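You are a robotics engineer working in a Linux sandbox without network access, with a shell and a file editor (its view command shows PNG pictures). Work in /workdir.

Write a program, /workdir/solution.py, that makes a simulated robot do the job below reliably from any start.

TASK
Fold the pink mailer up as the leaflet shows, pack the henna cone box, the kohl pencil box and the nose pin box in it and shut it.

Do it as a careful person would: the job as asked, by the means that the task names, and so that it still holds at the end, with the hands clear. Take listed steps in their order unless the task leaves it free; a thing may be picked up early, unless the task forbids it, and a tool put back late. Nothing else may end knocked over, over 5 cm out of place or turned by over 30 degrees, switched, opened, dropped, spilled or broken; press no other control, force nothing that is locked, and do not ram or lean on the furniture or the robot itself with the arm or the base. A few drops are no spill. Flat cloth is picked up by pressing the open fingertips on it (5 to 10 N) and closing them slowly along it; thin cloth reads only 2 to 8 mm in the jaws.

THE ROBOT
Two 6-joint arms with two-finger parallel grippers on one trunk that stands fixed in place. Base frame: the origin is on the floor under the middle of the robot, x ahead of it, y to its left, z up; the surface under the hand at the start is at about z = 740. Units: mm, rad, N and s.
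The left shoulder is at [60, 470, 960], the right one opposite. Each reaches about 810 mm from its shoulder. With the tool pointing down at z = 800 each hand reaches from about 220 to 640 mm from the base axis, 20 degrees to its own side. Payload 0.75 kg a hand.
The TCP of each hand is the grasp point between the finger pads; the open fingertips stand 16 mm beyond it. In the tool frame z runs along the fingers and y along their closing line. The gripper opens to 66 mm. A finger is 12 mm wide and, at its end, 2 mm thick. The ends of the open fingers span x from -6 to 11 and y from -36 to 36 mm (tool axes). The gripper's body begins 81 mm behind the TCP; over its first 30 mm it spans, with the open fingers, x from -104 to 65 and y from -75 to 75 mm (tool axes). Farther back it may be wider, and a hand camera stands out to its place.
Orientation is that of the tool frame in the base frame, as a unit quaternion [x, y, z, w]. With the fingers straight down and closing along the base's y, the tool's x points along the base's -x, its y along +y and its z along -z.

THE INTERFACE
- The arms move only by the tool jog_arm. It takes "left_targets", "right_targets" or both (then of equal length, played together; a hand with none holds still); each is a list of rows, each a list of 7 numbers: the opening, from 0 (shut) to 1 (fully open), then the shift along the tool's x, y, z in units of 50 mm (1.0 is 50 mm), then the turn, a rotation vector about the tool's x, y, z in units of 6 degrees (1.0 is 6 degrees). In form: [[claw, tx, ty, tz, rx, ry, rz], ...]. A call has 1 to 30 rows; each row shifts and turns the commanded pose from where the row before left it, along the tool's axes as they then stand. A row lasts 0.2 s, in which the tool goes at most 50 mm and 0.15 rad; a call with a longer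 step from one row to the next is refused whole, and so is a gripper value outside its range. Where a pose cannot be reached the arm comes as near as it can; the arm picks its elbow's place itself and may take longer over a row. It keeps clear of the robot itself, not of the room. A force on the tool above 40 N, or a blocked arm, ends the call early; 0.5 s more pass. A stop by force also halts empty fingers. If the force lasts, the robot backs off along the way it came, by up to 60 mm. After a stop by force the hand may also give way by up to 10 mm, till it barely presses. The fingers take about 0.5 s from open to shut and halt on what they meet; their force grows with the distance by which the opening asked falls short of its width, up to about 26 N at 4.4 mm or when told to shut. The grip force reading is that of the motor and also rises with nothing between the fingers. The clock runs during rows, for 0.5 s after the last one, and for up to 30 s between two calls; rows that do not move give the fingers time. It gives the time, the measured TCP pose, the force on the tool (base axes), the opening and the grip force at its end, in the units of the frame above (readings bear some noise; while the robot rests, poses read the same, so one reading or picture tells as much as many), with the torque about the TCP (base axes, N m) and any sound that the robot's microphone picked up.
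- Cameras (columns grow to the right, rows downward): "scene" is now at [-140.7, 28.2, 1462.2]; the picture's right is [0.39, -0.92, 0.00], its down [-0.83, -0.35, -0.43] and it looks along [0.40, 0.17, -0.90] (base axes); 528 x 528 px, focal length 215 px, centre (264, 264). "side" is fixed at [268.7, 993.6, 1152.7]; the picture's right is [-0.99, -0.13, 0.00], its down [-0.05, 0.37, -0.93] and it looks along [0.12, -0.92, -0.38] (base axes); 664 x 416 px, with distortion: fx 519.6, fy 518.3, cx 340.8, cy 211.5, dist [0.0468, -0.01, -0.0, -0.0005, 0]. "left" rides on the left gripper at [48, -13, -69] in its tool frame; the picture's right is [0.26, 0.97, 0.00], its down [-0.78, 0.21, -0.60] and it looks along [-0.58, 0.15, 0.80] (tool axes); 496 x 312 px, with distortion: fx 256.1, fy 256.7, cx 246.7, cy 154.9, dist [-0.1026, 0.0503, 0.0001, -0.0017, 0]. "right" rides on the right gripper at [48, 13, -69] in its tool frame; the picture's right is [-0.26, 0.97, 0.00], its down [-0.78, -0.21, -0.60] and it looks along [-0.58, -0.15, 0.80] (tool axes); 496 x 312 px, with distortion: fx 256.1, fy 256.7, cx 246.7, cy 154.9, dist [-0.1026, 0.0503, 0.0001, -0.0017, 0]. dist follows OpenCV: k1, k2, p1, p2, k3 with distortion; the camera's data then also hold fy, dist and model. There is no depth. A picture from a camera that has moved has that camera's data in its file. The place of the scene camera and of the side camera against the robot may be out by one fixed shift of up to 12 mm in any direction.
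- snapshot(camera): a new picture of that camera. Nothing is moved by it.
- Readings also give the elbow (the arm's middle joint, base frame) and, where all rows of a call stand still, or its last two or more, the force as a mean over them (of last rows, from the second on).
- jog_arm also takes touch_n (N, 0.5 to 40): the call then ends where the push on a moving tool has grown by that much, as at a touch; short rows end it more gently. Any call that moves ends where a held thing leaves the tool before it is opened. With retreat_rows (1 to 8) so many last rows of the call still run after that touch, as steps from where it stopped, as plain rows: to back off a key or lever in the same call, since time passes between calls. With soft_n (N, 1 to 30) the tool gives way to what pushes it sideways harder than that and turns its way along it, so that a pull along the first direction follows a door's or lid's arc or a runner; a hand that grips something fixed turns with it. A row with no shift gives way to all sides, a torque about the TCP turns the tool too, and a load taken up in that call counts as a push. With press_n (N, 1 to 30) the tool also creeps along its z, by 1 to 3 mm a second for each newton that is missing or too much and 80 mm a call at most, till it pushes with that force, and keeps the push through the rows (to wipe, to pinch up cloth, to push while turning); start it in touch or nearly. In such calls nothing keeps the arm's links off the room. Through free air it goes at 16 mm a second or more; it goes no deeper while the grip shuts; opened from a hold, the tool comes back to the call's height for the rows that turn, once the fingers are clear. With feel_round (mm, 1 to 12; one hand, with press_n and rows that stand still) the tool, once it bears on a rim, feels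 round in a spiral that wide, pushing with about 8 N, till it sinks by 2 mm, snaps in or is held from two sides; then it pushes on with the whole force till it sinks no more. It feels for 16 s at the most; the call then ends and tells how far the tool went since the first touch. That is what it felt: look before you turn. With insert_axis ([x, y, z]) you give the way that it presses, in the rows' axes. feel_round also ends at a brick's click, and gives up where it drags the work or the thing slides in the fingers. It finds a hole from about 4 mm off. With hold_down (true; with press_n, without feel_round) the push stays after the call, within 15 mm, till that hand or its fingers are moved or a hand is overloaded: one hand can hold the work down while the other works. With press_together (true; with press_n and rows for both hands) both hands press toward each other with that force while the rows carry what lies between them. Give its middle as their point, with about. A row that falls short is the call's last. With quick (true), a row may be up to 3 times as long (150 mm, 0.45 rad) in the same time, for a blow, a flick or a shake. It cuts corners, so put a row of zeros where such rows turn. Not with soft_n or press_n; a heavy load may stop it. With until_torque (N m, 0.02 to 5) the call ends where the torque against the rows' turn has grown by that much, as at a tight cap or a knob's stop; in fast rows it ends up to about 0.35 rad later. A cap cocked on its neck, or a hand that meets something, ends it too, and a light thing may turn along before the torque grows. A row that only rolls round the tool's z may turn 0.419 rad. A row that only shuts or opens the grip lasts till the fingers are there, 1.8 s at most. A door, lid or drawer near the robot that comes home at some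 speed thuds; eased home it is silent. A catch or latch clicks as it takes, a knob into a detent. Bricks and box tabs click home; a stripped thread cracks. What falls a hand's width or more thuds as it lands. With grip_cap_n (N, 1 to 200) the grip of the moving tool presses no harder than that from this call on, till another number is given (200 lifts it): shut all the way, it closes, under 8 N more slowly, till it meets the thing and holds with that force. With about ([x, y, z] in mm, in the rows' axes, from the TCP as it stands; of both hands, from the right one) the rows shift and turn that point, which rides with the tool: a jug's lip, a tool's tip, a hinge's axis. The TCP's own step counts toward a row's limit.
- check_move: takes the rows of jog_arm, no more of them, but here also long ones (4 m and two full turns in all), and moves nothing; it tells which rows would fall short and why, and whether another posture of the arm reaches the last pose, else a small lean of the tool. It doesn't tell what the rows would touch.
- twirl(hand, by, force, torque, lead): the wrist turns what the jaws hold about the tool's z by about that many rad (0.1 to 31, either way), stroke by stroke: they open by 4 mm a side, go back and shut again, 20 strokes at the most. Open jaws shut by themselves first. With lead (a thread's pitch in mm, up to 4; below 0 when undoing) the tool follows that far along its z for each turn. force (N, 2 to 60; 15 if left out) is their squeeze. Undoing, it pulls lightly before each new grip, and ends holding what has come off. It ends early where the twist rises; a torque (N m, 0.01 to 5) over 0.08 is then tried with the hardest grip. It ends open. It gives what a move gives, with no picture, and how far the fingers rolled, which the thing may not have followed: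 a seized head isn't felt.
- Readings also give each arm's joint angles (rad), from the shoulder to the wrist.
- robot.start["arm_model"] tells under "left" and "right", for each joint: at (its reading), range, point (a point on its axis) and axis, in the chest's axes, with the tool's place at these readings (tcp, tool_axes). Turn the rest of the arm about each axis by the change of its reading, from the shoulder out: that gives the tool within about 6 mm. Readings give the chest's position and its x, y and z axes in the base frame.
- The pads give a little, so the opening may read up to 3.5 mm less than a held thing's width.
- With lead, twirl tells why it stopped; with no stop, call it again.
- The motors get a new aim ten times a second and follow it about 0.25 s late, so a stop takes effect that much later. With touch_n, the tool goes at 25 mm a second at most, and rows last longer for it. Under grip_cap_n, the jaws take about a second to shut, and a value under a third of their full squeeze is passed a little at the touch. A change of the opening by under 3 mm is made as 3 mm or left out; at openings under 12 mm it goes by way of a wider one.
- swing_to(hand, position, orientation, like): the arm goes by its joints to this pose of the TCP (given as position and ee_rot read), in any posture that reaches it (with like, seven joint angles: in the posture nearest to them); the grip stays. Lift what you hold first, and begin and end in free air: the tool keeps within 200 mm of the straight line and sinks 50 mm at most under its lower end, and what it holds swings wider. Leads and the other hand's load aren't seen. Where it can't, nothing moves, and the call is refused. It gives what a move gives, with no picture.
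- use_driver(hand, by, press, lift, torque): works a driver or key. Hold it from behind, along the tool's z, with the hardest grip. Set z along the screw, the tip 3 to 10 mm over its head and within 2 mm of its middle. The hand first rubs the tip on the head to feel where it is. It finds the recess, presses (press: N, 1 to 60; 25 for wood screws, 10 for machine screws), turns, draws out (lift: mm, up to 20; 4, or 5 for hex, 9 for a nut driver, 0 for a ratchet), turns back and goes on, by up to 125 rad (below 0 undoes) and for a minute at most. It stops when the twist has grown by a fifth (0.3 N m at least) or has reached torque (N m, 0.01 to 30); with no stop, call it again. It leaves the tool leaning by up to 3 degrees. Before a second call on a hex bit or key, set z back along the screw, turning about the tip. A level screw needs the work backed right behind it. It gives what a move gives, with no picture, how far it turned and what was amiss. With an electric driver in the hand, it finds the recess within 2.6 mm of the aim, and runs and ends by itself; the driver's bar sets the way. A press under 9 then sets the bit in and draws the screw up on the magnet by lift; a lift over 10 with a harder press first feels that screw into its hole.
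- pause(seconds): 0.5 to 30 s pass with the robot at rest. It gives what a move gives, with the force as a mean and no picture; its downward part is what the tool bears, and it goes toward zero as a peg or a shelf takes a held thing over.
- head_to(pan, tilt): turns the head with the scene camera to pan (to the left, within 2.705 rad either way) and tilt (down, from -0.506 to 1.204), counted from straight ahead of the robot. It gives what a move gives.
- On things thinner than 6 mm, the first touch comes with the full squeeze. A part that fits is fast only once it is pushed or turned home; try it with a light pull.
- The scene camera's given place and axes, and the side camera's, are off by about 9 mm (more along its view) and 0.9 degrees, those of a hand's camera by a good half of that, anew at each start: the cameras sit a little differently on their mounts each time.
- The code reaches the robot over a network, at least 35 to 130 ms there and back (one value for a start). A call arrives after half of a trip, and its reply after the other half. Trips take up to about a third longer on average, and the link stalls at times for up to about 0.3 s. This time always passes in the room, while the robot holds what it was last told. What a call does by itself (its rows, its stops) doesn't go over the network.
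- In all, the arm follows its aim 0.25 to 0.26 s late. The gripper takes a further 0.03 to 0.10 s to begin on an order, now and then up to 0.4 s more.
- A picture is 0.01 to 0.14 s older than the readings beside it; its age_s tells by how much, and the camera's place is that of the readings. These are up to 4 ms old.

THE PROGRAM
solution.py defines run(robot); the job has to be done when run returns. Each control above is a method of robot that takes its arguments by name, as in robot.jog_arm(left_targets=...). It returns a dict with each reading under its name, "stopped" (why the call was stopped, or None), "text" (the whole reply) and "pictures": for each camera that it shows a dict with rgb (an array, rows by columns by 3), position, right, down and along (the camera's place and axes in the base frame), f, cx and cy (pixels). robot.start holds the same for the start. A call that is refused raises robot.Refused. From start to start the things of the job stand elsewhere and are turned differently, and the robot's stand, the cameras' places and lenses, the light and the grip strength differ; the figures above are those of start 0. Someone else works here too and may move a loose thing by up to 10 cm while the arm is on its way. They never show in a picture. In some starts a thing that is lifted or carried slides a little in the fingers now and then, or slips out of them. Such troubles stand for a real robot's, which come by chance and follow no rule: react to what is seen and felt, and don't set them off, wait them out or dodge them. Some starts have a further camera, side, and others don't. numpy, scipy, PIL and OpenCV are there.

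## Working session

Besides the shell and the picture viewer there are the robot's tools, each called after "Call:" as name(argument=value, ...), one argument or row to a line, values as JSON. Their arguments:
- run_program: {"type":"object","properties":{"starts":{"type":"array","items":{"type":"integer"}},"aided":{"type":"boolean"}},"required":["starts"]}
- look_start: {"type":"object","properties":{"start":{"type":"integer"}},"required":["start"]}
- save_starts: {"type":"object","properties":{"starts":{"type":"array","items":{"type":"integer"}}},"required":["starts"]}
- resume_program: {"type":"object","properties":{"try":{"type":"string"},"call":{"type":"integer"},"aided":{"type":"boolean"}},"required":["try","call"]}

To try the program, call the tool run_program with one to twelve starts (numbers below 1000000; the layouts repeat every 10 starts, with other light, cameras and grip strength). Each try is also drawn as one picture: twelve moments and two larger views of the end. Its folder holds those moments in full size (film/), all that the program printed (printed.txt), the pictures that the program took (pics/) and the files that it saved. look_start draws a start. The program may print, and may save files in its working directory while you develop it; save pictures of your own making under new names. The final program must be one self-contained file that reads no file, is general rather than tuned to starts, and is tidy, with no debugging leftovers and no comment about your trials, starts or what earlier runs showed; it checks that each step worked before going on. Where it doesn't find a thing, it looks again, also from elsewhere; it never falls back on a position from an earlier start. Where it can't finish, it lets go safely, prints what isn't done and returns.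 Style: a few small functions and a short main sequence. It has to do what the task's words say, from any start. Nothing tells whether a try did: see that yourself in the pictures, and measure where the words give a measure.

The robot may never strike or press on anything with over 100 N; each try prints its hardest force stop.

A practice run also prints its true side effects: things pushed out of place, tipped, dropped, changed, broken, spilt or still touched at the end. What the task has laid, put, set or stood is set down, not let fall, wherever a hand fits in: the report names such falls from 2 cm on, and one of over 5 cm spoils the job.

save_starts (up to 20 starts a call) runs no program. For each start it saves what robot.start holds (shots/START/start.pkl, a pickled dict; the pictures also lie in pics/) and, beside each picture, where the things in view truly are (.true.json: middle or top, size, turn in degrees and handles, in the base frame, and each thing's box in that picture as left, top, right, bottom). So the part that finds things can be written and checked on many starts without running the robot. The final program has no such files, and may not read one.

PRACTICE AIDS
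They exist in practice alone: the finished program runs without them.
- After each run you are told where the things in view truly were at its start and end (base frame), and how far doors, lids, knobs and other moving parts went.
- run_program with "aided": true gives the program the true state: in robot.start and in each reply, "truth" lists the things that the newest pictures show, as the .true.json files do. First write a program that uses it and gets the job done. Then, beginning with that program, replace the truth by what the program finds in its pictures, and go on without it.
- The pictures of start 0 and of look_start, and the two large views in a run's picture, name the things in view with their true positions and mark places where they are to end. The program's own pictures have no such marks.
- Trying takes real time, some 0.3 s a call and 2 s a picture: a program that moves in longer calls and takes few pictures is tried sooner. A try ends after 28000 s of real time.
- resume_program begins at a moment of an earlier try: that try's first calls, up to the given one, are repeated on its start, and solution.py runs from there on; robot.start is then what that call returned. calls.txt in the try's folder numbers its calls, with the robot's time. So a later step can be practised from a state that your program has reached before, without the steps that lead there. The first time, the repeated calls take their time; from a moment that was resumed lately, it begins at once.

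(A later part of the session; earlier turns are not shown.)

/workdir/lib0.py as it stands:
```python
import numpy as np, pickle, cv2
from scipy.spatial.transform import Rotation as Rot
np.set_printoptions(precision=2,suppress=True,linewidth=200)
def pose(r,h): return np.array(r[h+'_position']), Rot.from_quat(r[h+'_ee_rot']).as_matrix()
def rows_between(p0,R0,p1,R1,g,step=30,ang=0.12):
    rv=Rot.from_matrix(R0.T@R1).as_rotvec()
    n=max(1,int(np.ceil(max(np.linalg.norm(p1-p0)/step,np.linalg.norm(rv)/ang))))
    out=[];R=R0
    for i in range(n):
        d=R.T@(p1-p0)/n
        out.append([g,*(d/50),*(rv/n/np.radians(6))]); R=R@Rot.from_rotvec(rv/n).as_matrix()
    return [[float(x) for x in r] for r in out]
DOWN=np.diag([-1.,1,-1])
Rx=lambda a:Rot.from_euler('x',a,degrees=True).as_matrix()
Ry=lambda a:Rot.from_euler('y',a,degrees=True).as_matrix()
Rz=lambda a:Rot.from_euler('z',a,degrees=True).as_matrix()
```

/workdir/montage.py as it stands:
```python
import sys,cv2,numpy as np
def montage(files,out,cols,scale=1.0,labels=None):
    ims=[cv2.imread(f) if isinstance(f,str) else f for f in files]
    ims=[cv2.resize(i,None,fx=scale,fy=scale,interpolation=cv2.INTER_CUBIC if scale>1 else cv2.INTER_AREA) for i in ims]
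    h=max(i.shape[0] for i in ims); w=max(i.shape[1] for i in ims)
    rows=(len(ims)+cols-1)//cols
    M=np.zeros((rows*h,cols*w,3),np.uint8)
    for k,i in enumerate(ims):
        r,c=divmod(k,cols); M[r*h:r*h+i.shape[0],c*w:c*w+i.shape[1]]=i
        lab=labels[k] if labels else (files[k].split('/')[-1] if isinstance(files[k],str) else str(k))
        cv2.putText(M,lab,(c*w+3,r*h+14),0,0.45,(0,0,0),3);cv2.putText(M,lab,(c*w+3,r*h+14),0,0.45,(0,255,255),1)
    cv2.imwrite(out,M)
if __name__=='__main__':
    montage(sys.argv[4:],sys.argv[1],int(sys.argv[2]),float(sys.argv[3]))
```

View /workdir/v/a.png

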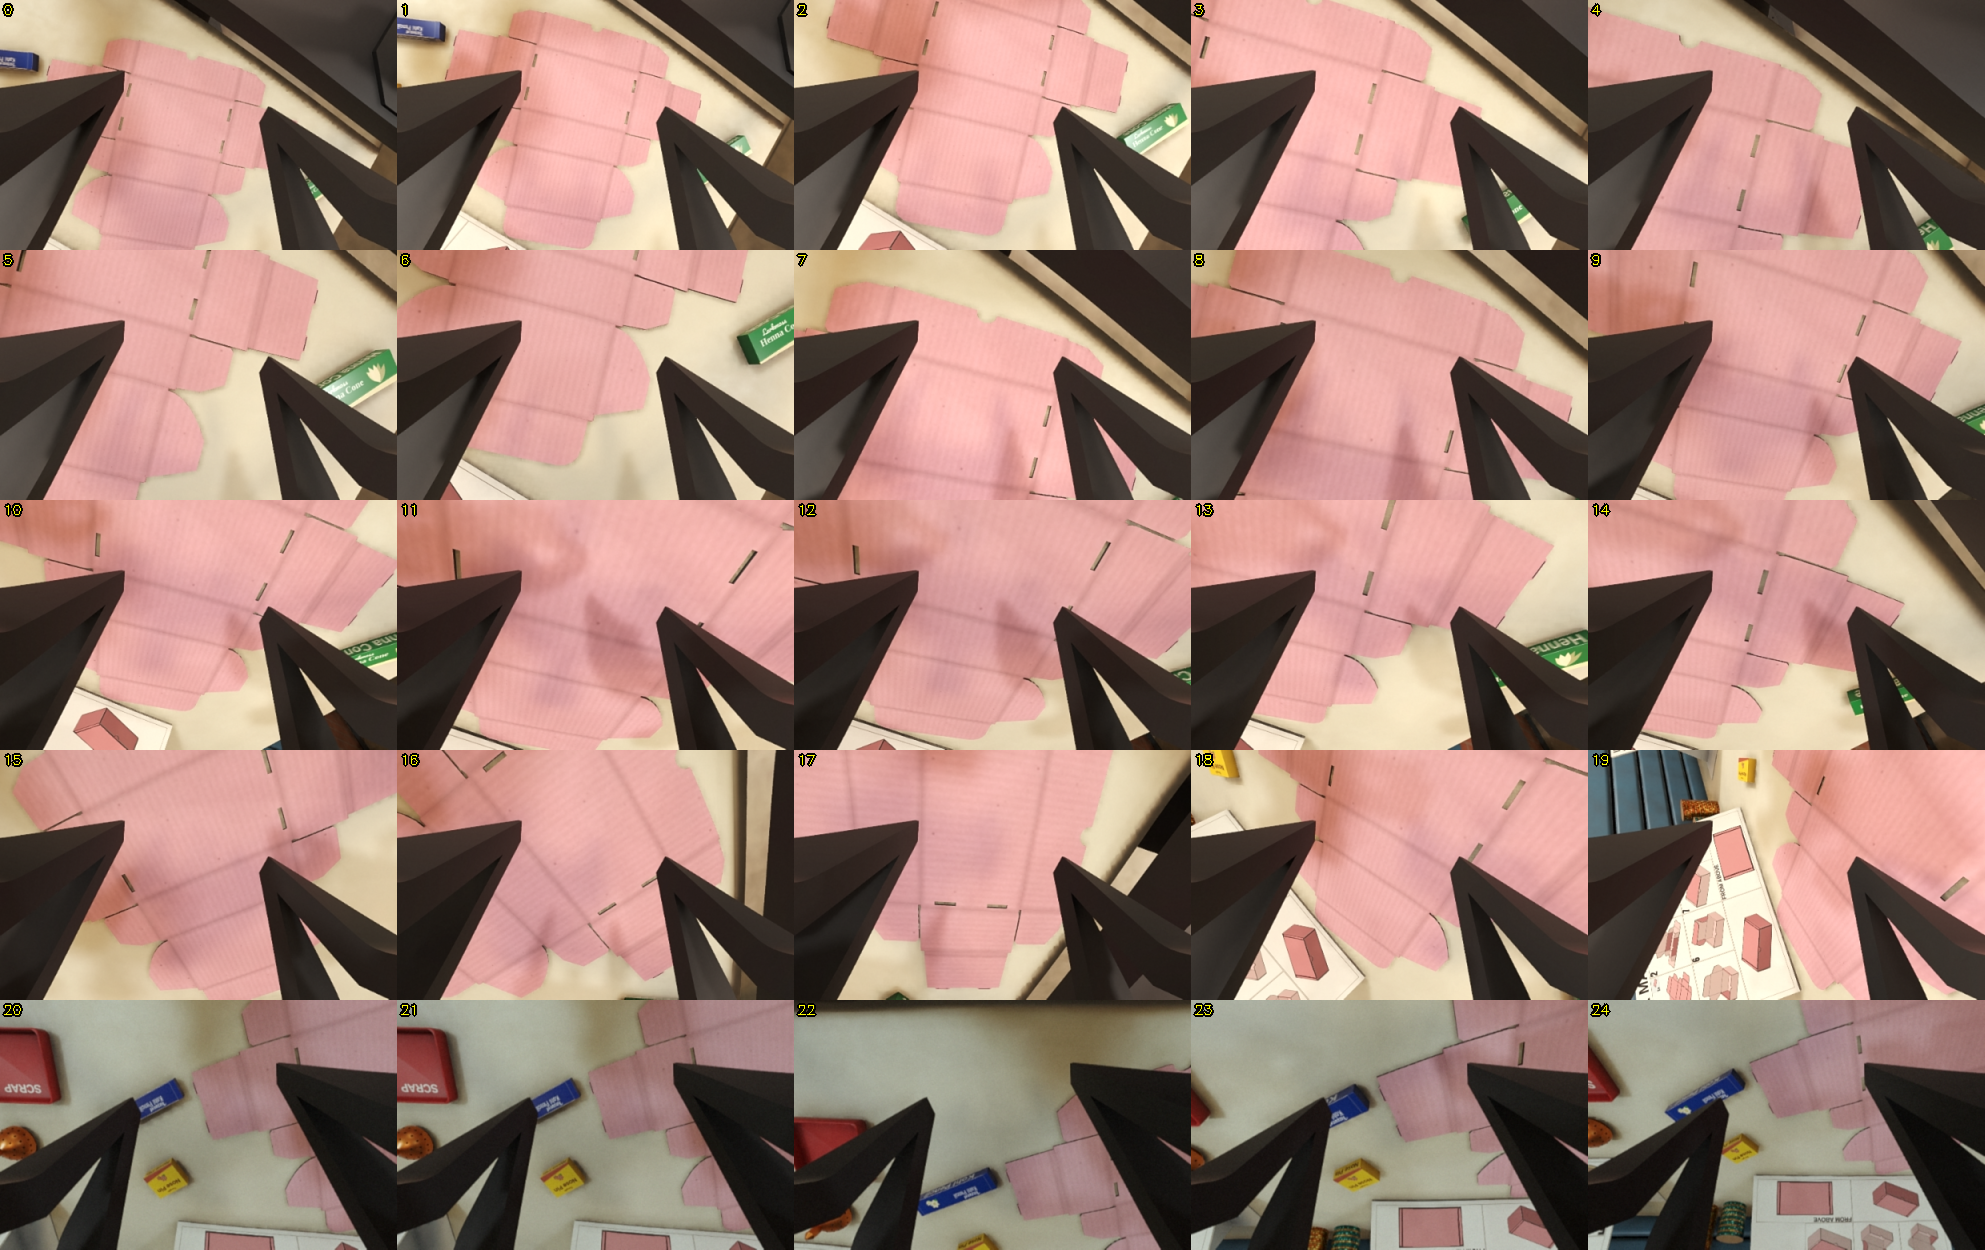

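View /workdir/v/b.png

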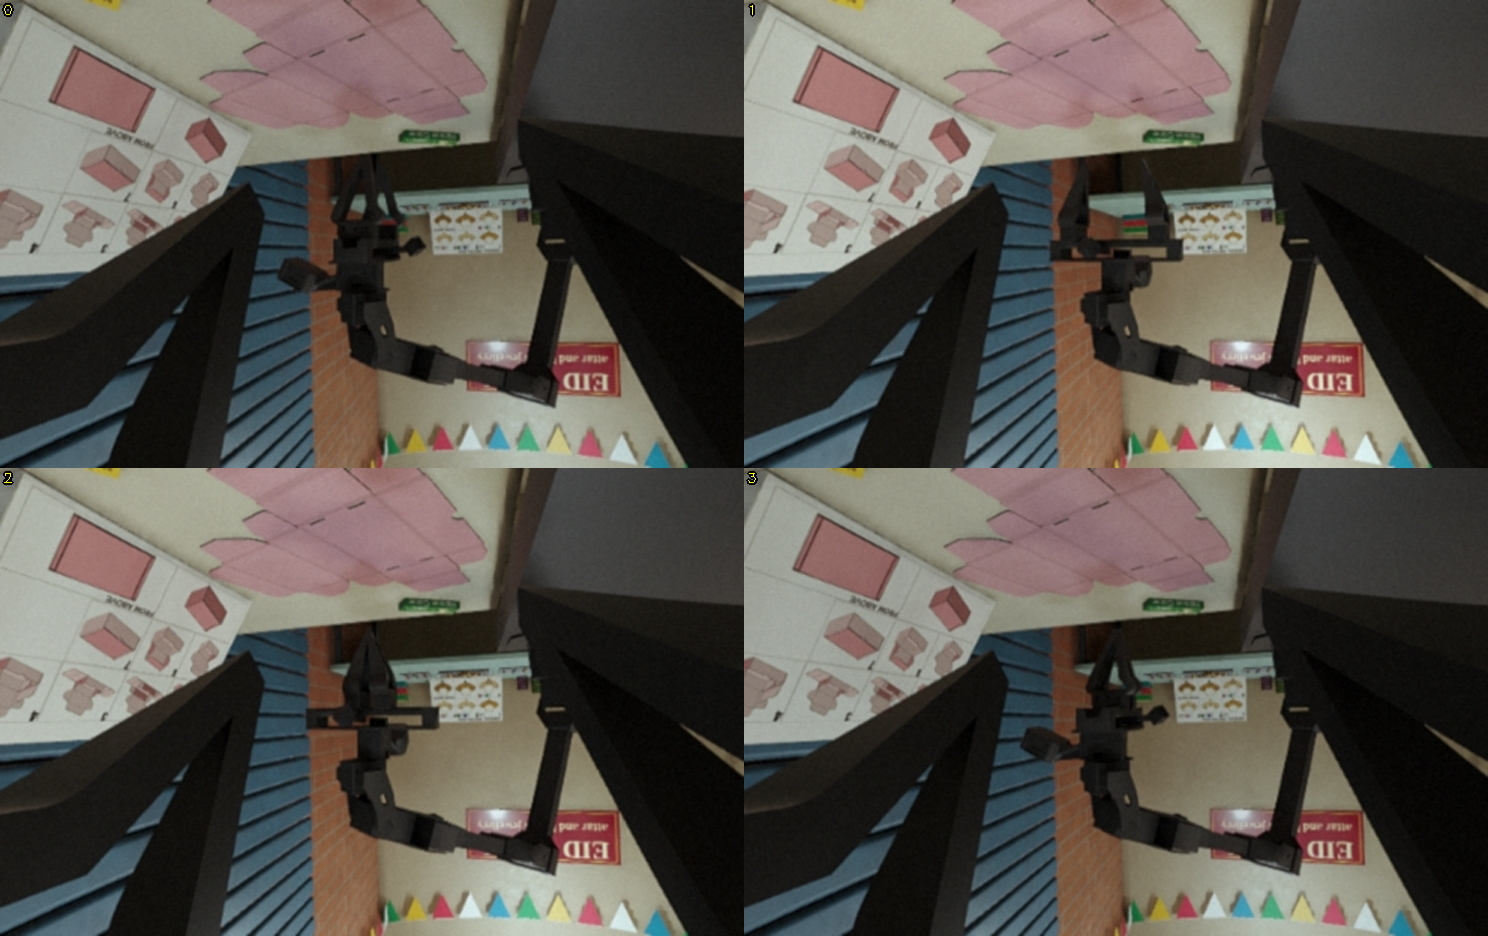

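```bash
cd /workdir; cat >> lib0.py <<'E'
class Kin:
    def __init__(s,m,chest=np.array([0,0,960.])):
        k=[0,1,3,4,5,6]
        s.at=np.array(m['at'])[k]; s.P=np.array(m['point'])[k]+chest; A=np.array(m['axis'])[k]; s.A=A/np.linalg.norm(A,axis=1)[:,None]
        s.p=np.array(m['tcp'])+chest; U,_,V=np.linalg.svd(np.array(m['tool_axes']).T); s.R=U@V; s.range=np.array(m['range'])[k]
    def fk(s,q,jac=False):
        R=np.eye(3);t=np.zeros(3);ax=[];pt=[]
        for i in range(6):
            ax.append(R@s.A[i]);pt.append(R@s.P[i]+t)
            Q=Rot.from_rotvec(s.A[i]*(q[i]-s.at[i])).as_matrix()
            t=t+R@(s.P[i]-Q@s.P[i]);R=R@Q
        p=R@s.p+t;R=R@s.R
        if jac:
            ax=np.array(ax);return p,R,np.vstack([np.cross(ax,p-np.array(pt)).T,ax.T])
        return p,R
    def ik(s,p,R,q):
        q=np.array(q,float)
        for i in range(40):
            a,B,J=s.fk(q,True); e=np.r_[p-a,200*Rot.from_matrix(R@B.T).as_rotvec()];J[3:]*=200
            if np.linalg.norm(e)<1e-3:break
            d=np.linalg.solve(J.T@J+np.eye(6)*4,J.T@e); q+=d*min(1,0.3/np.abs(d).max())
        return q
def joints(r,h): return np.array(r[h+'_joint angles'])[[0,1,3,4,5,6]]
E
python3 - <<'E'
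from lib0 import *
S,L=pickle.load(open('runs/003_start0/log.pkl','rb'))
K={h:Kin(S['arm_model'][h]) for h in('left','right')}
np.set_printoptions(precision=1)
for i,e in enumerate(L):
    h=e['h'];r=e['r'];q=joints(r,h);p,R,J=K[h].fk(q,True);pm,Rm=pose(r,h)
    qc=K[h].ik(e['p'],e['R'],q)
    J[:3]/=1000
    tau=J.T@np.r_[r[h+'_wrist_force'],r[h+'_wrist_torque']]
    print(i,h[0],'fk-read',p-pm,'read-cmd',pm-e['p'],'dq mrad',(qc-q)*1000,'tau*10',tau*10,r['stopped'])
print(L[23]['r']['text'][-500:])
E
```

```text
0 r fk-read [-0.2 -0.1 -0.4] read-cmd [ 0.7  1.6 -4.6] dq mrad [  1.  -14.9   1.5  -6.5   1.8   4. ] tau*10 [  3.9  -2.5 -15.    2.2  -8.4   0.4] None
1 l fk-read [ 0.1 -0.   0.4] read-cmd [0.9 3.8 1.1] dq mrad [ 3.  10.2 -5.3 15.1  1.2  0.4] tau*10 [ 8.   4.8 17.5 -2.   9.9  0.3] None
2 l fk-read [ 0.2 -0.3 -0. ] read-cmd [-2.   0.4  2.2] dq mrad [-3.4 10.2 -7.9  4.8  2.5 -6.4] tau*10 [ 5.7  1.2 14.1 -0.2 12.2  0.2] None
3 l fk-read [-0.2 -0.2  0.2] read-cmd [-0.7  0.4  1.8] dq mrad [-1.6  7.  -4.9  3.9  0.2 -4.7] tau*10 [ 8.7  7.3 19.5 -0.3 16.7 -0.1] None
4 l fk-read [ 0.3  0.2 -0.2] read-cmd [ 2.8  0.9 -7.6] dq mrad [  2.2 -32.   16.5   8.7  -4.6  -7.2] tau*10 [ -2.5   1.9 -13.9   1.6 -10.    0.1] None
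5 l fk-read [-0.4 -0.2 -0.1] read-cmd [ 2.8  2.4 -5.7] dq mrad [  3.7 -25.8  12.8  12.6  -6.4  -2.8] tau*10 [ -3.1  -2.8 -18.5   3.1  -9.2  -0.2] None
6 l fk-read [0.3 0.5 0.2] read-cmd [-2.  -1.1  2.1] dq mrad [ -2.9  12.3 -10.9   0.6   5.7  -5.8] tau*10 [ 4.8  3.1 15.3 -0.4  8.7  0.5] None
7 l fk-read [-0.2 -0.   0.4] read-cmd [-1.1 -0.2  1.6] dq mrad [ -3.1  10.7 -11.7   5.8   4.2  -0.6] tau*10 [ 4.5  8.1 18.5 -1.6 14.4 -0.2] None
8 l fk-read [-0.1  0.   0.1] read-cmd [  2.3   3.5 -11.2] dq mrad [  4.3 -33.   12.3  15.3  -6.9  -2. ] tau*10 [ -3.8   1.1 -16.7   2.1 -11.5  -0.1] None
9 l fk-read [ 0.7 -0.1  0.2] read-cmd [-1.   1.1  2. ] dq mrad [-2.4 10.3 -5.6  8.8  2.8 -9.1] tau*10 [ 1.6  2.4 13.5 -2.7  7.7 -0.2] None
10 l fk-read [-0.3 -0.  -0.1] read-cmd [  1.3   1.6 -11. ] dq mrad [  4.7 -34.6  12.6   0.2 -10.8   5.4] tau*10 [ -8.9  -0.5 -18.9  -1.7 -12.8  -0.1] None
11 l fk-read [-0.  -0.6  0.4] read-cmd [  1.4   1.6 -10.7] dq mrad [  2.7 -31.5  11.2   2.8  -6.7   3.1] tau*10 [  1.2  -0.8 -19.6   0.4 -12.5  -0. ] None
12 l fk-read [ 0.2 -1.   0.6] read-cmd [ 3.9 -1.5  6.7] dq mrad [ 0.7 10.6 12.   6.  -8.7  1.8] tau*10 [ 0.  -9.8 -9.7  0.3 -2.5  0.2] None
13 l fk-read [0.  0.4 0.1] read-cmd [ -2.    5.2 -15.4] dq mrad [  2.7 -32.8  -6.3   7.9   4.1   2. ] tau*10 [-2.1 10.7  6.6 -0.7 -0.5 -0.2] None
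14 l fk-read [-0.3 -0.4 -0.1] read-cmd [ 0.9  0.  -6.6] dq mrad [ -3.4 -27.6  11.3   7.9  -3.7  -4.3] tau*10 [ -1.4  -0.7 -16.9  -1.4  -9.4  -0.4] None
15 l fk-read [-0.1  0.  -0.4] read-cmd [ 1.8  1.6 -5.2] dq mrad [  3.8 -24.2   8.2   8.   -3.    0.8] tau*10 [ -0.   -1.8 -17.8   0.3  -9.2   0.4] None
16 l fk-read [ 0.4 -0.1 -0.1] read-cmd [-0.8  2.6  1.3] dq mrad [ -1.4  14.1 -17.5  10.5  12.9  -9.3] tau*10 [ 7.1  5.  18.2  1.7 10.7 -0.2] None
17 l fk-read [ 0.2  0.  -0.5] read-cmd [  0.4   1.  -11.2] dq mrad [ -0.1 -33.    9.3   7.8  -1.7   8.8] tau*10 [ -2.7   4.8 -15.    0.6 -11.4  -0.1] None
18 l fk-read [ 0.3  0.2 -0.1] read-cmd [  0.5   1.5 -10.1] dq mrad [  1.3 -26.3   3.3   8.1   3.5  -1.4] tau*10 [ -1.9   1.9 -14.7   0.6  -9.1   0.1] None
19 l fk-read [-0.3 -0.2  0. ] read-cmd [ 1.4 -0.4 -5.5] dq mrad [ -1.7 -21.3   8.9   7.9   0.9  -5.2] tau*10 [ -1.7   1.2 -16.1   1.9  -8.2  -0.1] None
20 l fk-read [0.6 0.  0.5] read-cmd [ 3.1 -1.   5.4] dq mrad [-2.6 18.4 11.5 14.5 15.8 -7.2] tau*10 [-2.1 -8.4 -9.1  2.1  2.  -0.4] None
21 l fk-read [-0.5  0.3 -0.1] read-cmd [-1.5  1.9  1. ] dq mrad [  1.2  16.9 -16.2   2.4  10.7  -4.8] tau*10 [ 1.6  0.9 12.6  1.4  7.2  0. ] None
22 r fk-read [0.3 0.3 0.5] read-cmd [ -11.3 -109.5   38.6] dq mrad [ 68.1 109.6   0.   32.2   5.4 -56.2] tau*10 [ 4.4  0.8  7.   1.2 11.3 -0.2] None
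23 r fk-read [ 0.5 -0.2  0. ] read-cmd [ -67.5 -128.    40.1] dq mrad [  21.7  113.6    0.     3.1  -12.6 -103.3] tau*10 [ 1.6 -4.1 -0.7  0.   2.4  0.2] None
24 r fk-read [-0.1  0.5 -0.1] read-cmd [ -68.3 -115.9    6.2] dq mrad [  -22.4   676.5 -1200.     81.7   613.8    -5.6] tau*10 [  1.7   0.1 -17.5   1.6 -13.5  -0.2] None
25 r fk-read [-0.   0.1  0.7] read-cmd [ -58.9 -120.    27.4] dq mrad [  -22.3   679.6 -1200.    129.4   600.6  -187.7] tau*10 [ -4.2  -6.2 -12.1  -2.1  -5.9  -0.1] None
26 r fk-read [-0.4  0.6  0.5] read-cmd [ -64.3 -123.6   22.8] dq mrad [  -44.7   692.9 -1200.    128.9   579.4  -177.4] tau*10 [-4.6  8.1 16.8 -1.3  9.9 -0.4] None
27 r fk-read [-0.1  0.1  0. ] read-cmd [ -98.9 -115.1   10.6] dq mrad [ -57.5  561.4 -653.4  112.6  201.2 -208.6] tau*10 [ -0.2  -1.3 -15.7  -1.3 -10.6   0. ] None
28 r fk-read [-0.4 -0.  -0.6] read-cmd [ -97.3 -117.4   19.2] dq mrad [ 137.1  612.7 -579.8  -69.9   71.8  166.5] tau*10 [ -0.7  -7.5 -11.2   2.4  -1.8  -0.5] None
29 l fk-read [-0.2 -0.1  0.2] read-cmd [-0.2  5.4  0.3] dq mrad [  3.9  13.4 -20.7   5.7   4.4  -0.3] tau*10 [-8.1  5.  19.1 -3.1 12.2  0. ] None
30 l fk-read [-0.2 -0.1 -0.5] read-cmd [0.3 2.3 0.4] dq mrad [-1.1  4.2 -7.4 10.5  1.2  8.6] tau*10 [ 0.2  8.2 20.6 -0.2 11.9 -0.1] None
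31 l fk-read [-0.3 -0.1 -0.5] read-cmd [0.4 2.3 0.4] dq mrad [-1.1  4.2 -7.4 10.5  1.2 -3.4] tau*10 [-4.5  2.5 14.3 -1.7  9.8 -0.2] None
32 l fk-read [ 0.3  0.6 -0.5] read-cmd [0.5 2.1 0.7] dq mrad [ 0.9  4.4 -6.7  9.7  0.4 -5.3] tau*10 [ 1.8  0.5 11.7  0.1  8.9 -0.2] None
rist_torque: [0.05, -0.13, -0.03]
right_finger_gap: 65.9
right_grip_force: 0.1
right_joint angles: [0.881, 1.075, 0.0, 0.22, 0.188, 2.066, 0.73]
right_elbow: [245.9, -243.9, 1049.8]
right hand out of reach, approached as far as the arm can: row 1 (row 1: the arm is stretched; short by 18.0 mm and 0.0 rad)
right joints allow a turn about the tool's z of: [2.269, -3.665]
chest position: [0.0, 0.1, 959.7]
chest axes: [[1.0, 0.0, 0.0], [0.0, 1.0, 0.0], [0.0, 0.0, 1.0]]
head pan, tilt: [0.401, 1.124]
```

```bash
cd /workdir; cat >> lib0.py <<'E'
def cam_of(pic):
    R=np.array([pic['right'],pic['down'],pic['along']]).T; U,_,V=np.linalg.svd(R)
    return np.array(pic['position'],float),U@V
def project(pic,cp,cR,X):
    Y=(X-cp)@cR; z=np.maximum(Y[...,2],1e-3); x=Y[...,0]/z;y=Y[...,1]/z
    k1,k2,p1,p2,k3=pic.get('dist',np.zeros(5)); r2=x*x+y*y; s=1+r2*(k1+r2*(k2+r2*k3))
    return np.stack([pic['f']*(x*s+2*p1*x*y+p2*(r2+2*x*x))+pic['cx'],pic.get('fy',pic['f'])*(y*s+p1*(r2+2*y*y)+2*p2*x*y)+pic['cy']],-1)
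E
python3 - <<'E'
from lib0 import *
from montage import montage
S,L=pickle.load(open('runs/003_start0/log.pkl','rb'))
pics=[e['pic'] for e in L if 'pic' in e]
B=Rz(18.6);C=np.array([353.6,168,742])
s=2
uu,vv=np.meshgrid(np.arange(300,-140,-1/s),np.arange(260,-120,-1/s),indexing='ij')
X=np.stack([uu,vv,0*uu],-1)@B.T+C
out=[]
for i in (2,4,5,6):
    p=pics[i];m=project(p,*cam_of(p),X).astype(np.float32)
    im=cv2.remap(p['rgb'][:,:,::-1],m[...,0],m[...,1],cv2.INTER_CUBIC)
    for u in range(-100,301,50):
        for v in range(-100,251,50): cv2.circle(im,(int((260-v)*s),int((300-u)*s)),2,(255,0,0),-1)
    out.append(im)
montage(out,'v/a.png',2,1)
E
```

```text
(no output)
```

View /workdir/v/a.png

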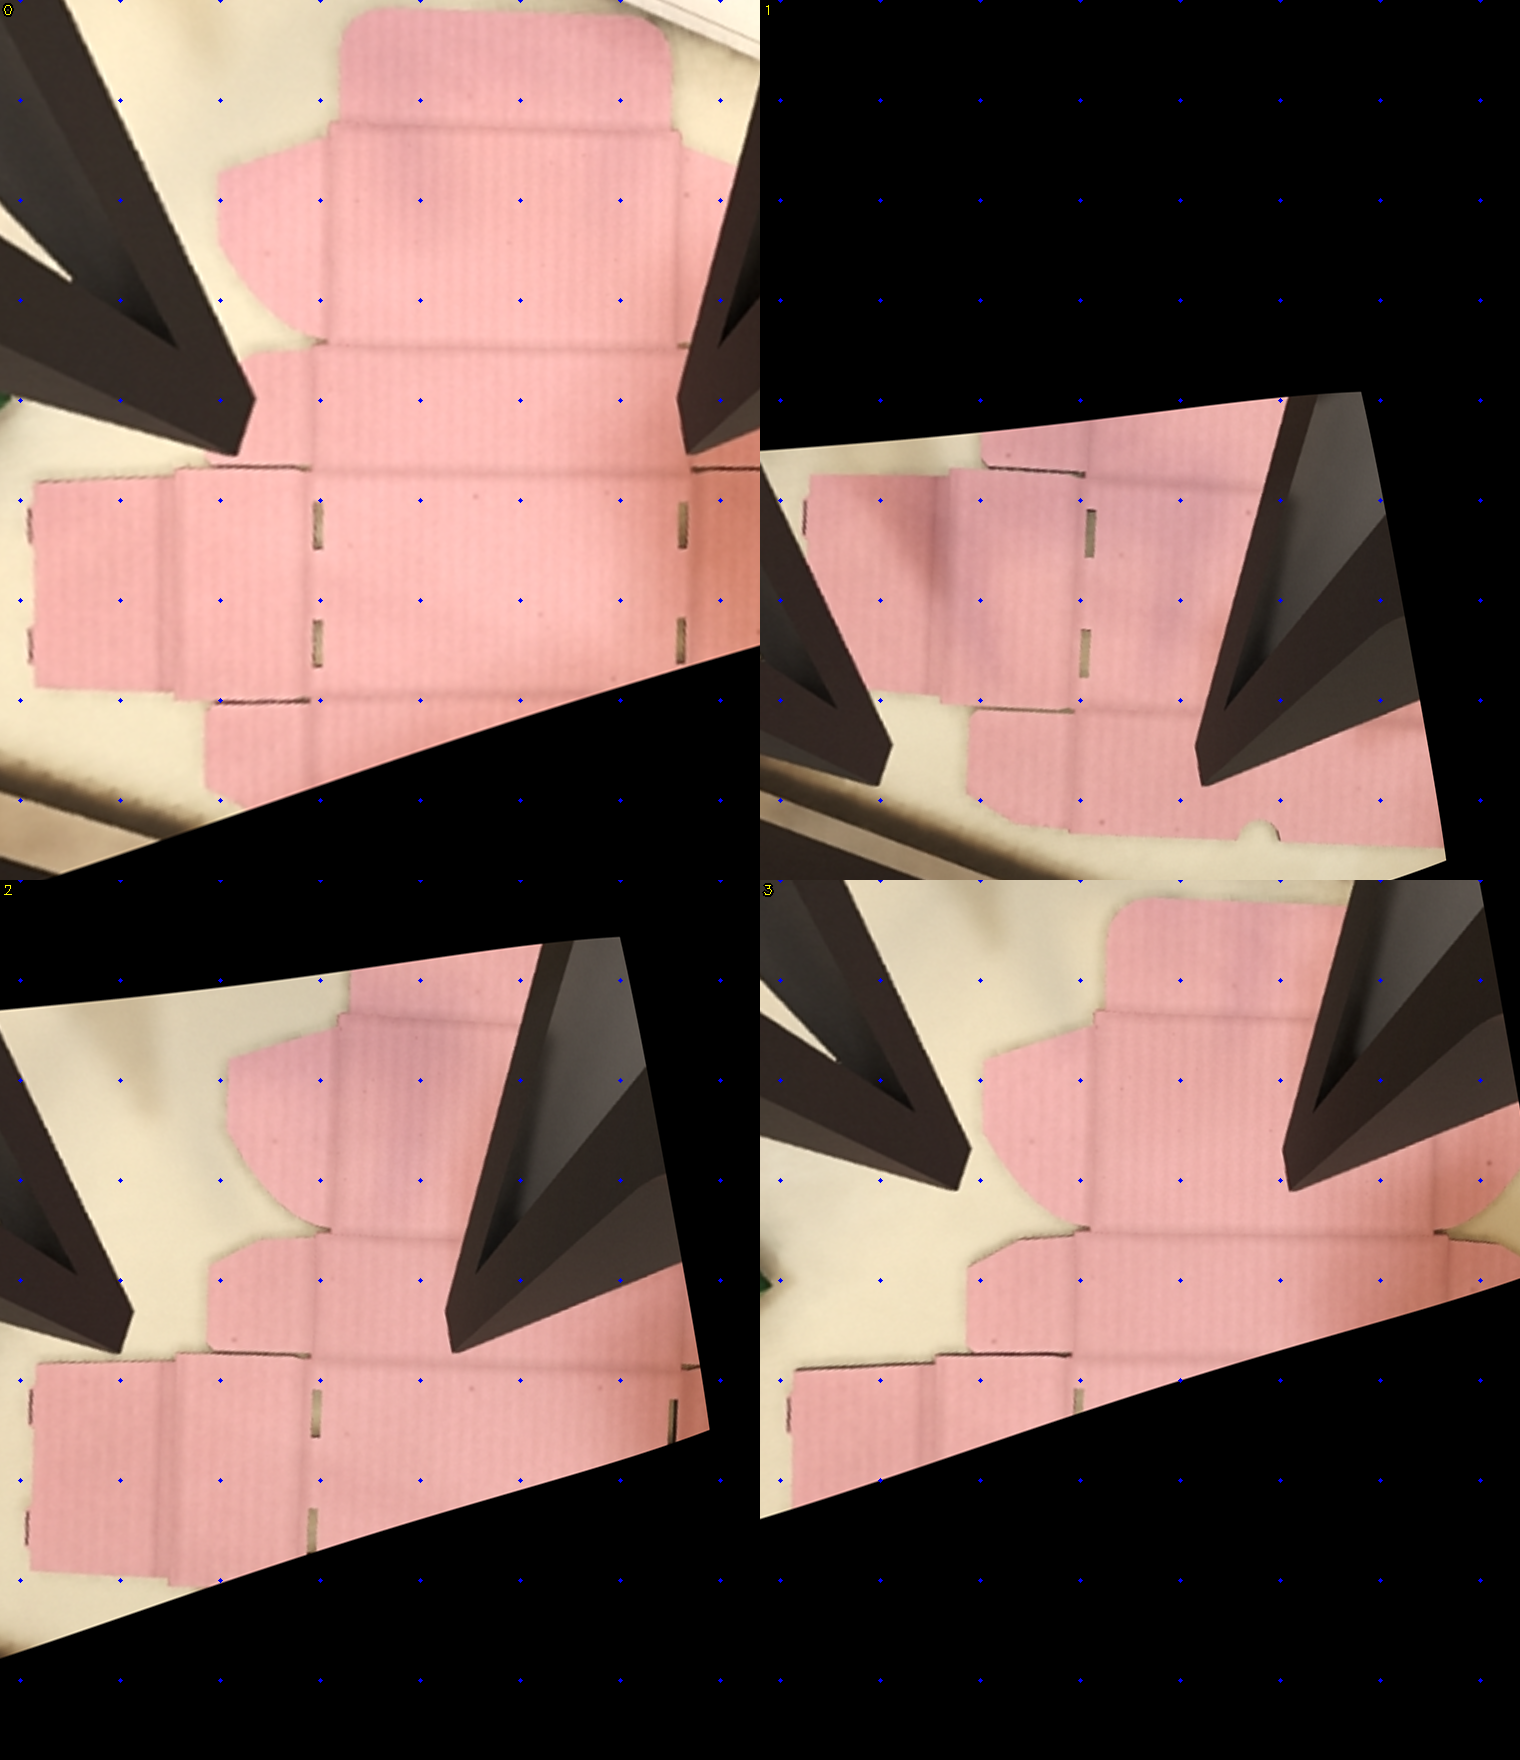

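```bash
cd /workdir; python3 - <<'E'
import json,numpy as np,collections
from lib0 import *
D=collections.defaultdict(list)
for s in range(20):
    T={}
    for c in ['scene','side','left','right']:
        for t in json.load(open(f'/workdir/shots/{s}/pics/000_{c}.true.json'))['things']: T[t['name']]=t
    C=np.array(T['pink mailer']['centre'])
    a=np.array(T['pink mailer left inner wall']['centre'])-C if 'pink mailer left inner wall' in T else C-np.array(T['pink mailer right inner wall']['centre'])
    B=Rz(np.degrees(np.arctan2(a[1],a[0]))-90)
    for n,t in T.items():
        if n.startswith('pink mailer '):
            for k in('centre','pivot','handles','top'):
                if k in t: D[n[12:].replace('left ','').replace('right ',''),k].append(((np.ravel(t[k])-C)@B)*[1,-1 if 'right' in n else 1,1])
for k in sorted(D): print(k,len(D[k]),np.mean(D[k],0),np.std(D[k],0))
E
```

```text
Traceback (most recent call last):
  File "<stdin>", line 9, in <module>
KeyError: 'pink mailer right inner wall'
```

```bash
cd /workdir; python3 - <<'E'
import json,numpy as np,collections
from lib0 import *
D=collections.defaultdict(list)
for s in range(20):
    T={}
    for c in ['scene','side','left','right']:
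        for t in json.load(open(f'/workdir/shots/{s}/pics/000_{c}.true.json'))['things']: T[t['name']]=t
    C=np.array(T['pink mailer']['centre'])
    B=Rz(T['pink mailer']['yaw']+90)
    for n,t in T.items():
        if n.startswith('pink mailer '):
            for k in('centre','pivot','handles','top'):
                if k in t: D[n[12:].replace('left ','').replace('right ',''),k].append(((np.ravel(t[k])-C)@B)*[1,-1 if 'right' in n else 1,1])
for k in sorted(D): print(k,len(D[k]),np.mean(D[k],0),np.std(D[k],0))
E
```

```text
('back ear', 'centre') 31 [ 86.69 119.95   0.  ] [0.92 0.62 0.  ]
('back ear', 'handles') 31 [ 82.74 139.52   0.  ] [0.67 0.56 0.  ]
('back ear', 'pivot') 31 [88.72 94.78  0.  ] [0.63 0.48 0.  ]
('back wall', 'centre') 14 [88.21  0.13  0.  ] [0.31 0.74 0.  ]
('back wall', 'pivot') 14 [56.46  0.14  0.  ] [0.34 0.62 0.  ]
('front ear', 'centre') 26 [-86.84 119.9    0.  ] [0.7  0.76 0.  ]
('front ear', 'handles') 26 [-82.86 139.26   0.  ] [0.86 0.7  0.  ]
('front ear', 'pivot') 26 [-88.73  94.97   0.  ] [0.61 0.65 0.  ]
('front wall', 'centre') 9 [-87.9    0.28   0.  ] [0.46 0.7  0.  ]
('front wall', 'pivot') 9 [-56.68   0.28   0.  ] [0.3  0.35 0.  ]
('inner wall', 'centre') 33 [ -0.02 199.08   0.  ] [1.19 0.51 0.  ]
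('inner wall', 'handles') 33 [  0.02 222.42   0.  ] [1.25 0.44 0.  ]
('inner wall', 'pivot') 33 [ -0.11 167.99   0.  ] [1.04 0.38 0.  ]
('inside', 'top') 20 [3.89 0.02 2.  ] [0.44 0.31 0.  ]
('lid', 'centre') 7 [174.4   -0.19   0.  ] [0.55 1.35 0.  ]
('lid', 'pivot') 7 [119.53  -0.23   0.  ] [0.25 0.87 0.  ]
('lid wing', 'centre') 18 [174.94 110.28   0.  ] [0.68 1.09 0.  ]
('lid wing', 'handles') 18 [186.22 132.97   0.  ] [0.64 1.18 0.  ]
('lid wing', 'pivot') 18 [172.92  86.89   0.  ] [0.47 0.94 0.  ]
('outer wall', 'centre') 36 [  0.04 129.97   0.  ] [0.8  0.42 0.  ]
('outer wall', 'pivot') 36 [ 0.04 98.43  0.  ] [0.69 0.49 0.  ]
('tuck flap', 'centre') 5 [257.01  -0.12   0.  ] [0.16 1.24 0.  ]
('tuck flap', 'handles') 5 [277.19   0.04   0.  ] [0.45 1.32 0.  ]
('tuck flap', 'pivot') 5 [229.16   0.11   0.  ] [0.3  1.48 0.  ]
('wall top', 'centre') 38 [ -0.08 164.84   0.  ] [0.98 0.35 0.  ]
('wall top', 'pivot') 38 [ -0.02 161.41   0.  ] [1.01 0.36 0.  ]
```

```bash
cd /workdir; cat > ba.py <<'E'
from lib0 import *
from scipy.optimize import least_squares
from scipy.ndimage import map_coordinates
from montage import montage
S,L=pickle.load(open('runs/003_start0/log.pkl','rb'))
L=[e for e in L if 'pic' in e]
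B=Rz(18.6);C=np.array([353.6,168,740])
# half outline, v>=0, from the flap's tip round to the front notch
V0=np.array([(285,0),(285,68),(281,78),(271,82.5),(229,82.5),(229,87.5),(222,88),(205,141),(178,141),(160,137),(143,125),(130,108),(122,92),(119,95),(116,121),(103,145),(60,145),(56.5,146),(56.5,161),(53,163),(51.5,230),(-51.5,230),(-53,163),(-56.5,161),(-56.5,146),(-60,145),(-103,145),(-116,121),(-119,95),(-119.6,94),(-119.6,10)],float)
def samples(V,step=4):
    out=[]
    for i in range(len(V)-1):
        n=int(np.linalg.norm(V0[i+1]-V0[i])/step)
        if n<2: continue
        for t in (np.arange(1,n))/n:
            if i==20 and 17<abs(V0[i,0]*(1-t)+V0[i+1,0]*t)<43: continue
            out+= [(i,t,1),(i,t,-1)]
    return np.array(out)
SM=samples(V0);I=SM[:,0].astype(int);T=SM[:,1:2];SG=SM[:,2]
def pts(V):
    P=V[I]*(1-T)+V[I+1]*T; d=V[I+1]-V[I]; n=np.c_[d[:,1],-d[:,0]]; n/=np.linalg.norm(n,axis=1)[:,None]
    P[:,1]*=SG;n[:,1]*=SG
    return np.c_[P,0*SG],np.c_[n,0*SG]
def chroma(rgb):
    f=rgb.astype(np.float32); return (f[...,0]-1.6*f[...,1]+0.6*f[...,2])/(f.sum(2)+30), f.max(2)
def measure(pic,cp,cR,V,rng):
    P,N=pts(V); facing=((cp-P)*N).sum(1)>0; Z=np.where(facing,1.5,3.); P[:,2]=Z
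    a=project(pic,cp,cR,P); tang=project(pic,cp,cR,P+np.cross([0,0,1],N))-a; n=np.c_[tang[:,1],-tang[:,0]];n/=np.linalg.norm(n,axis=1)[:,None]
    n*=np.sign((n*(project(pic,cp,cR,P+N)-a)).sum(1))[:,None]
    ch,br=chroma(pic['rgb']); ts=np.arange(-rng-3,rng+3.01,0.5); Q=a[:,None]+ts[:,None]*n[:,None]
    c=map_coordinates(ch,[Q[...,1]-.5,Q[...,0]-.5],order=1,cval=np.nan); b=map_coordinates(br,[Q[...,1]-.5,Q[...,0]-.5],order=1,cval=0)
    g=c[:,:-8]-c[:,8:]; ok=(b[:,:-8]>90)&(b[:,8:]>90); g=np.nan_to_num(np.where(ok,g,0)); k=g.argmax(1); gm=g.max(1)
    w=np.clip(g-0.6*gm[:,None],0,None)*(np.abs(np.arange(g.shape[1])-k[:,None])<6); t=(w*ts[4:-4]).sum(1)/(w.sum(1)+1e-9)
    Y=(P-cp)@cR
    good=(gm>0.05)&(Y[:,2]>0.6*np.linalg.norm(Y,axis=1))&(k>0)&(k<g.shape[1]-1)
    return good,a+t[:,None]*n,n,Z
def mv(cp,cR,x): return cp+x[:3],Rot.from_rotvec(x[3:]/200).as_matrix()@cR
def fit(pic,cp,cR,V):
    for rng in (22,14,8,5,3,3):
        good,m,n,Z=measure(pic,cp,cR,V,rng); P,_=pts(V);P[:,2]=Z
        f=lambda x:np.r_[((project(pic,*mv(cp,cR,x),P[good])-m[good])*n[good]).sum(1),x*0.03]
        x=least_squares(f,np.zeros(6),loss='cauchy',f_scale=rng/5).x; cp,cR=mv(cp,cR,x)
    return cp,cR,good.sum(),np.median(np.abs(f(x)))
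if __name__=='__main__':
    cams=[]
    for e in L:
        cp,cR=cam_of(e['pic']); cams.append(fit(e['pic'],(cp-C)@B,B.T@cR,V0)[:2])
    V=V0.copy()
    for it in range(4):
        M=[measure(e['pic'],*c,V,3) for e,c in zip(L,cams)]
        W=np.full(V0.shape,0.1); W[0]=(30,30);W[1,0]=30;W[20:22,1]=30;W[29:,0]=30
        def f(x):
            Vx=V+x[:V.size].reshape(-1,2); P,_=pts(Vx); out=[((Vx-V0)*W).ravel()]
            for j,(e,c,(good,m,n,Z)) in enumerate(zip(L,cams,M)):
                P[:,2]=Z; y=x[V.size+6*j:V.size+6*j+6]
                out+=[((project(e['pic'],*mv(*c,y),P[good])-m[good])*n[good]).sum(1),y*0.03]
            return np.concatenate(out)
        x=least_squares(f,np.zeros(V.size+6*len(L)),loss='soft_l1',f_scale=0.4,max_nfev=8).x
        print(np.median(np.abs(f(x))))
        V=V+x[:V.size].reshape(-1,2); cams=[mv(*c,x[V.size+6*j:V.size+6*j+6]) for j,c in enumerate(cams)]
    print(np.round(V,1).tolist())
    for j,(e,c) in enumerate(zip(L,cams)):
        cp,cR=cam_of(e['pic']); print(j,M[j][0].sum(),B@c[0]+C-cp,np.degrees(Rot.from_matrix(B@c[1]@cR.T).as_rotvec()))
    pickle.dump((V,cams),open('ba.pkl','wb'))
    s=3
    uu,vv=np.meshgrid(np.arange(295,-130,-1/s),np.arange(245,-20,-1/s),indexing='ij'); X=np.stack([uu,vv,0*uu+3],-1)
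    acc=0;wt=0
    for e,c in zip(L[:20],cams):
      for sg in (1,-1):
        m=project(e['pic'],*c,X*[1,sg,1]).astype(np.float32)-.5; im=cv2.remap(e['pic']['rgb'][:,:,::-1],m[...,0],m[...,1],cv2.INTER_CUBIC).astype(float)
        dark=cv2.morphologyEx((e['pic']['rgb'].max(2)<110).astype(np.uint8),cv2.MORPH_OPEN,np.ones((7,7)));ok=1-cv2.dilate(dark,np.ones((7,7)));ok[:2]=0;ok[-2:]=0;ok[:,:2]=0;ok[:,-2:]=0
        Y=(X*[1,sg,1]-c[0])@c[1]; d=np.linalg.norm(Y,axis=2)
        w=cv2.remap(ok,m[...,0],m[...,1],cv2.INTER_NEAREST)*(Y[...,2]>0.6*d)*(200/d)**6
        acc=acc+im*w[...,None];wt=wt+w
    im=np.clip(acc/(wt[...,None]+1e-9),0,255).astype(np.uint8)
    for u,v in V: cv2.circle(im,(int((245-v)*s),int((295-u)*s)),2,(255,0,0),-1)
    for u in range(-120,291,20):
        for v in range(0,241,20): cv2.circle(im,(int((245-v)*s),int((295-u)*s)),1,(0,0,0),-1)
    cv2.imwrite('v/a.png',im)
E
time python3 ba.py
```

```text
0.13897976200441642
0.12343129872548053
0.08193380832794148
0.06894963459296344
[[285.0, 0.0], [285.0, 67.6], [278.9, 75.3], [269.7, 81.9], [229.0, 82.3], [229.0, 87.5], [222.0, 88.0], [203.7, 140.6], [170.6, 140.8], [164.6, 138.6], [143.3, 123.3], [128.2, 106.9], [123.1, 91.7], [117.7, 94.8], [116.0, 122.1], [101.9, 147.4], [59.9, 147.4], [58.4, 145.9], [58.4, 160.9], [54.4, 163.0], [51.3, 230.0], [-50.6, 230.0], [-53.9, 163.1], [-57.9, 161.0], [-57.9, 146.0], [-60.2, 147.9], [-101.8, 148.1], [-115.9, 123.0], [-117.6, 94.9], [-119.6, 94.1], [-119.6, 10.0]]
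0 207 [1.22 2.63 2.1 ] [-2.36  1.13  0.88]
1 264 [1.29 2.63 1.31] [-2.57  1.1   0.63]
2 190 [0.53 4.82 1.96] [-2.86  0.86  0.64]
3 100 [ 0.57 -2.59  0.91] [-1.73  0.19  2.14]
4 92 [ 2.   -2.85  0.22] [-1.32  0.58  2.57]
5 101 [-0.57 -1.49  0.11] [-1.96  0.06  1.85]
6 133 [-0.07  3.36 -0.62] [-2.79  0.49  1.2 ]
7 79 [ 2.15 -1.6   1.35] [-1.5   0.86  2.33]
8 90 [ 0.61 -1.14  1.61] [-1.68  0.64  2.37]
9 108 [ 1.31 -1.36 -0.48] [-1.77  1.28  2.09]
10 157 [ 1.49 -0.91 -1.85] [-1.42  1.63  2.19]
11 79 [ 2.05  1.31 -1.98] [-1.18  0.97  2.62]
12 104 [ 1.8  -0.56 -3.03] [-1.24  1.19  2.6 ]
13 117 [ 1.65 -1.89 -2.06] [-1.26  0.83  2.68]
14 133 [ 0.43 -0.88 -1.91] [-1.02  1.03  2.78]
15 123 [-1.57  1.51 -2.4 ] [-2.09  0.89  1.99]
16 122 [ 4.38 -0.48 -0.38] [-1.48  1.5   2.12]
17 99 [ 4.95  1.36 -2.03] [-1.42  1.78  2.21]
18 132 [ 6.3  -0.79  0.18] [-1.2   0.56  3.37]
19 134 [10.13  1.85  0.94] [-0.22  0.47  3.98]
20 126 [  9.01 -11.92   2.9 ] [0.86 1.96 2.31]
21 127 [  8.69 -12.62   2.4 ] [0.75 2.09 2.32]
22 88 [ 8.03 -8.39  2.88] [0.44 1.8  1.47]
23 117 [ 6.13 -9.35  2.03] [-0.88  1.63  1.04]
24 130 [ 7.63 -9.75  1.8 ] [-0.76  1.69  1.33]
real	0m23.942s
user	0m29.053s
sys	0m1.194s
```

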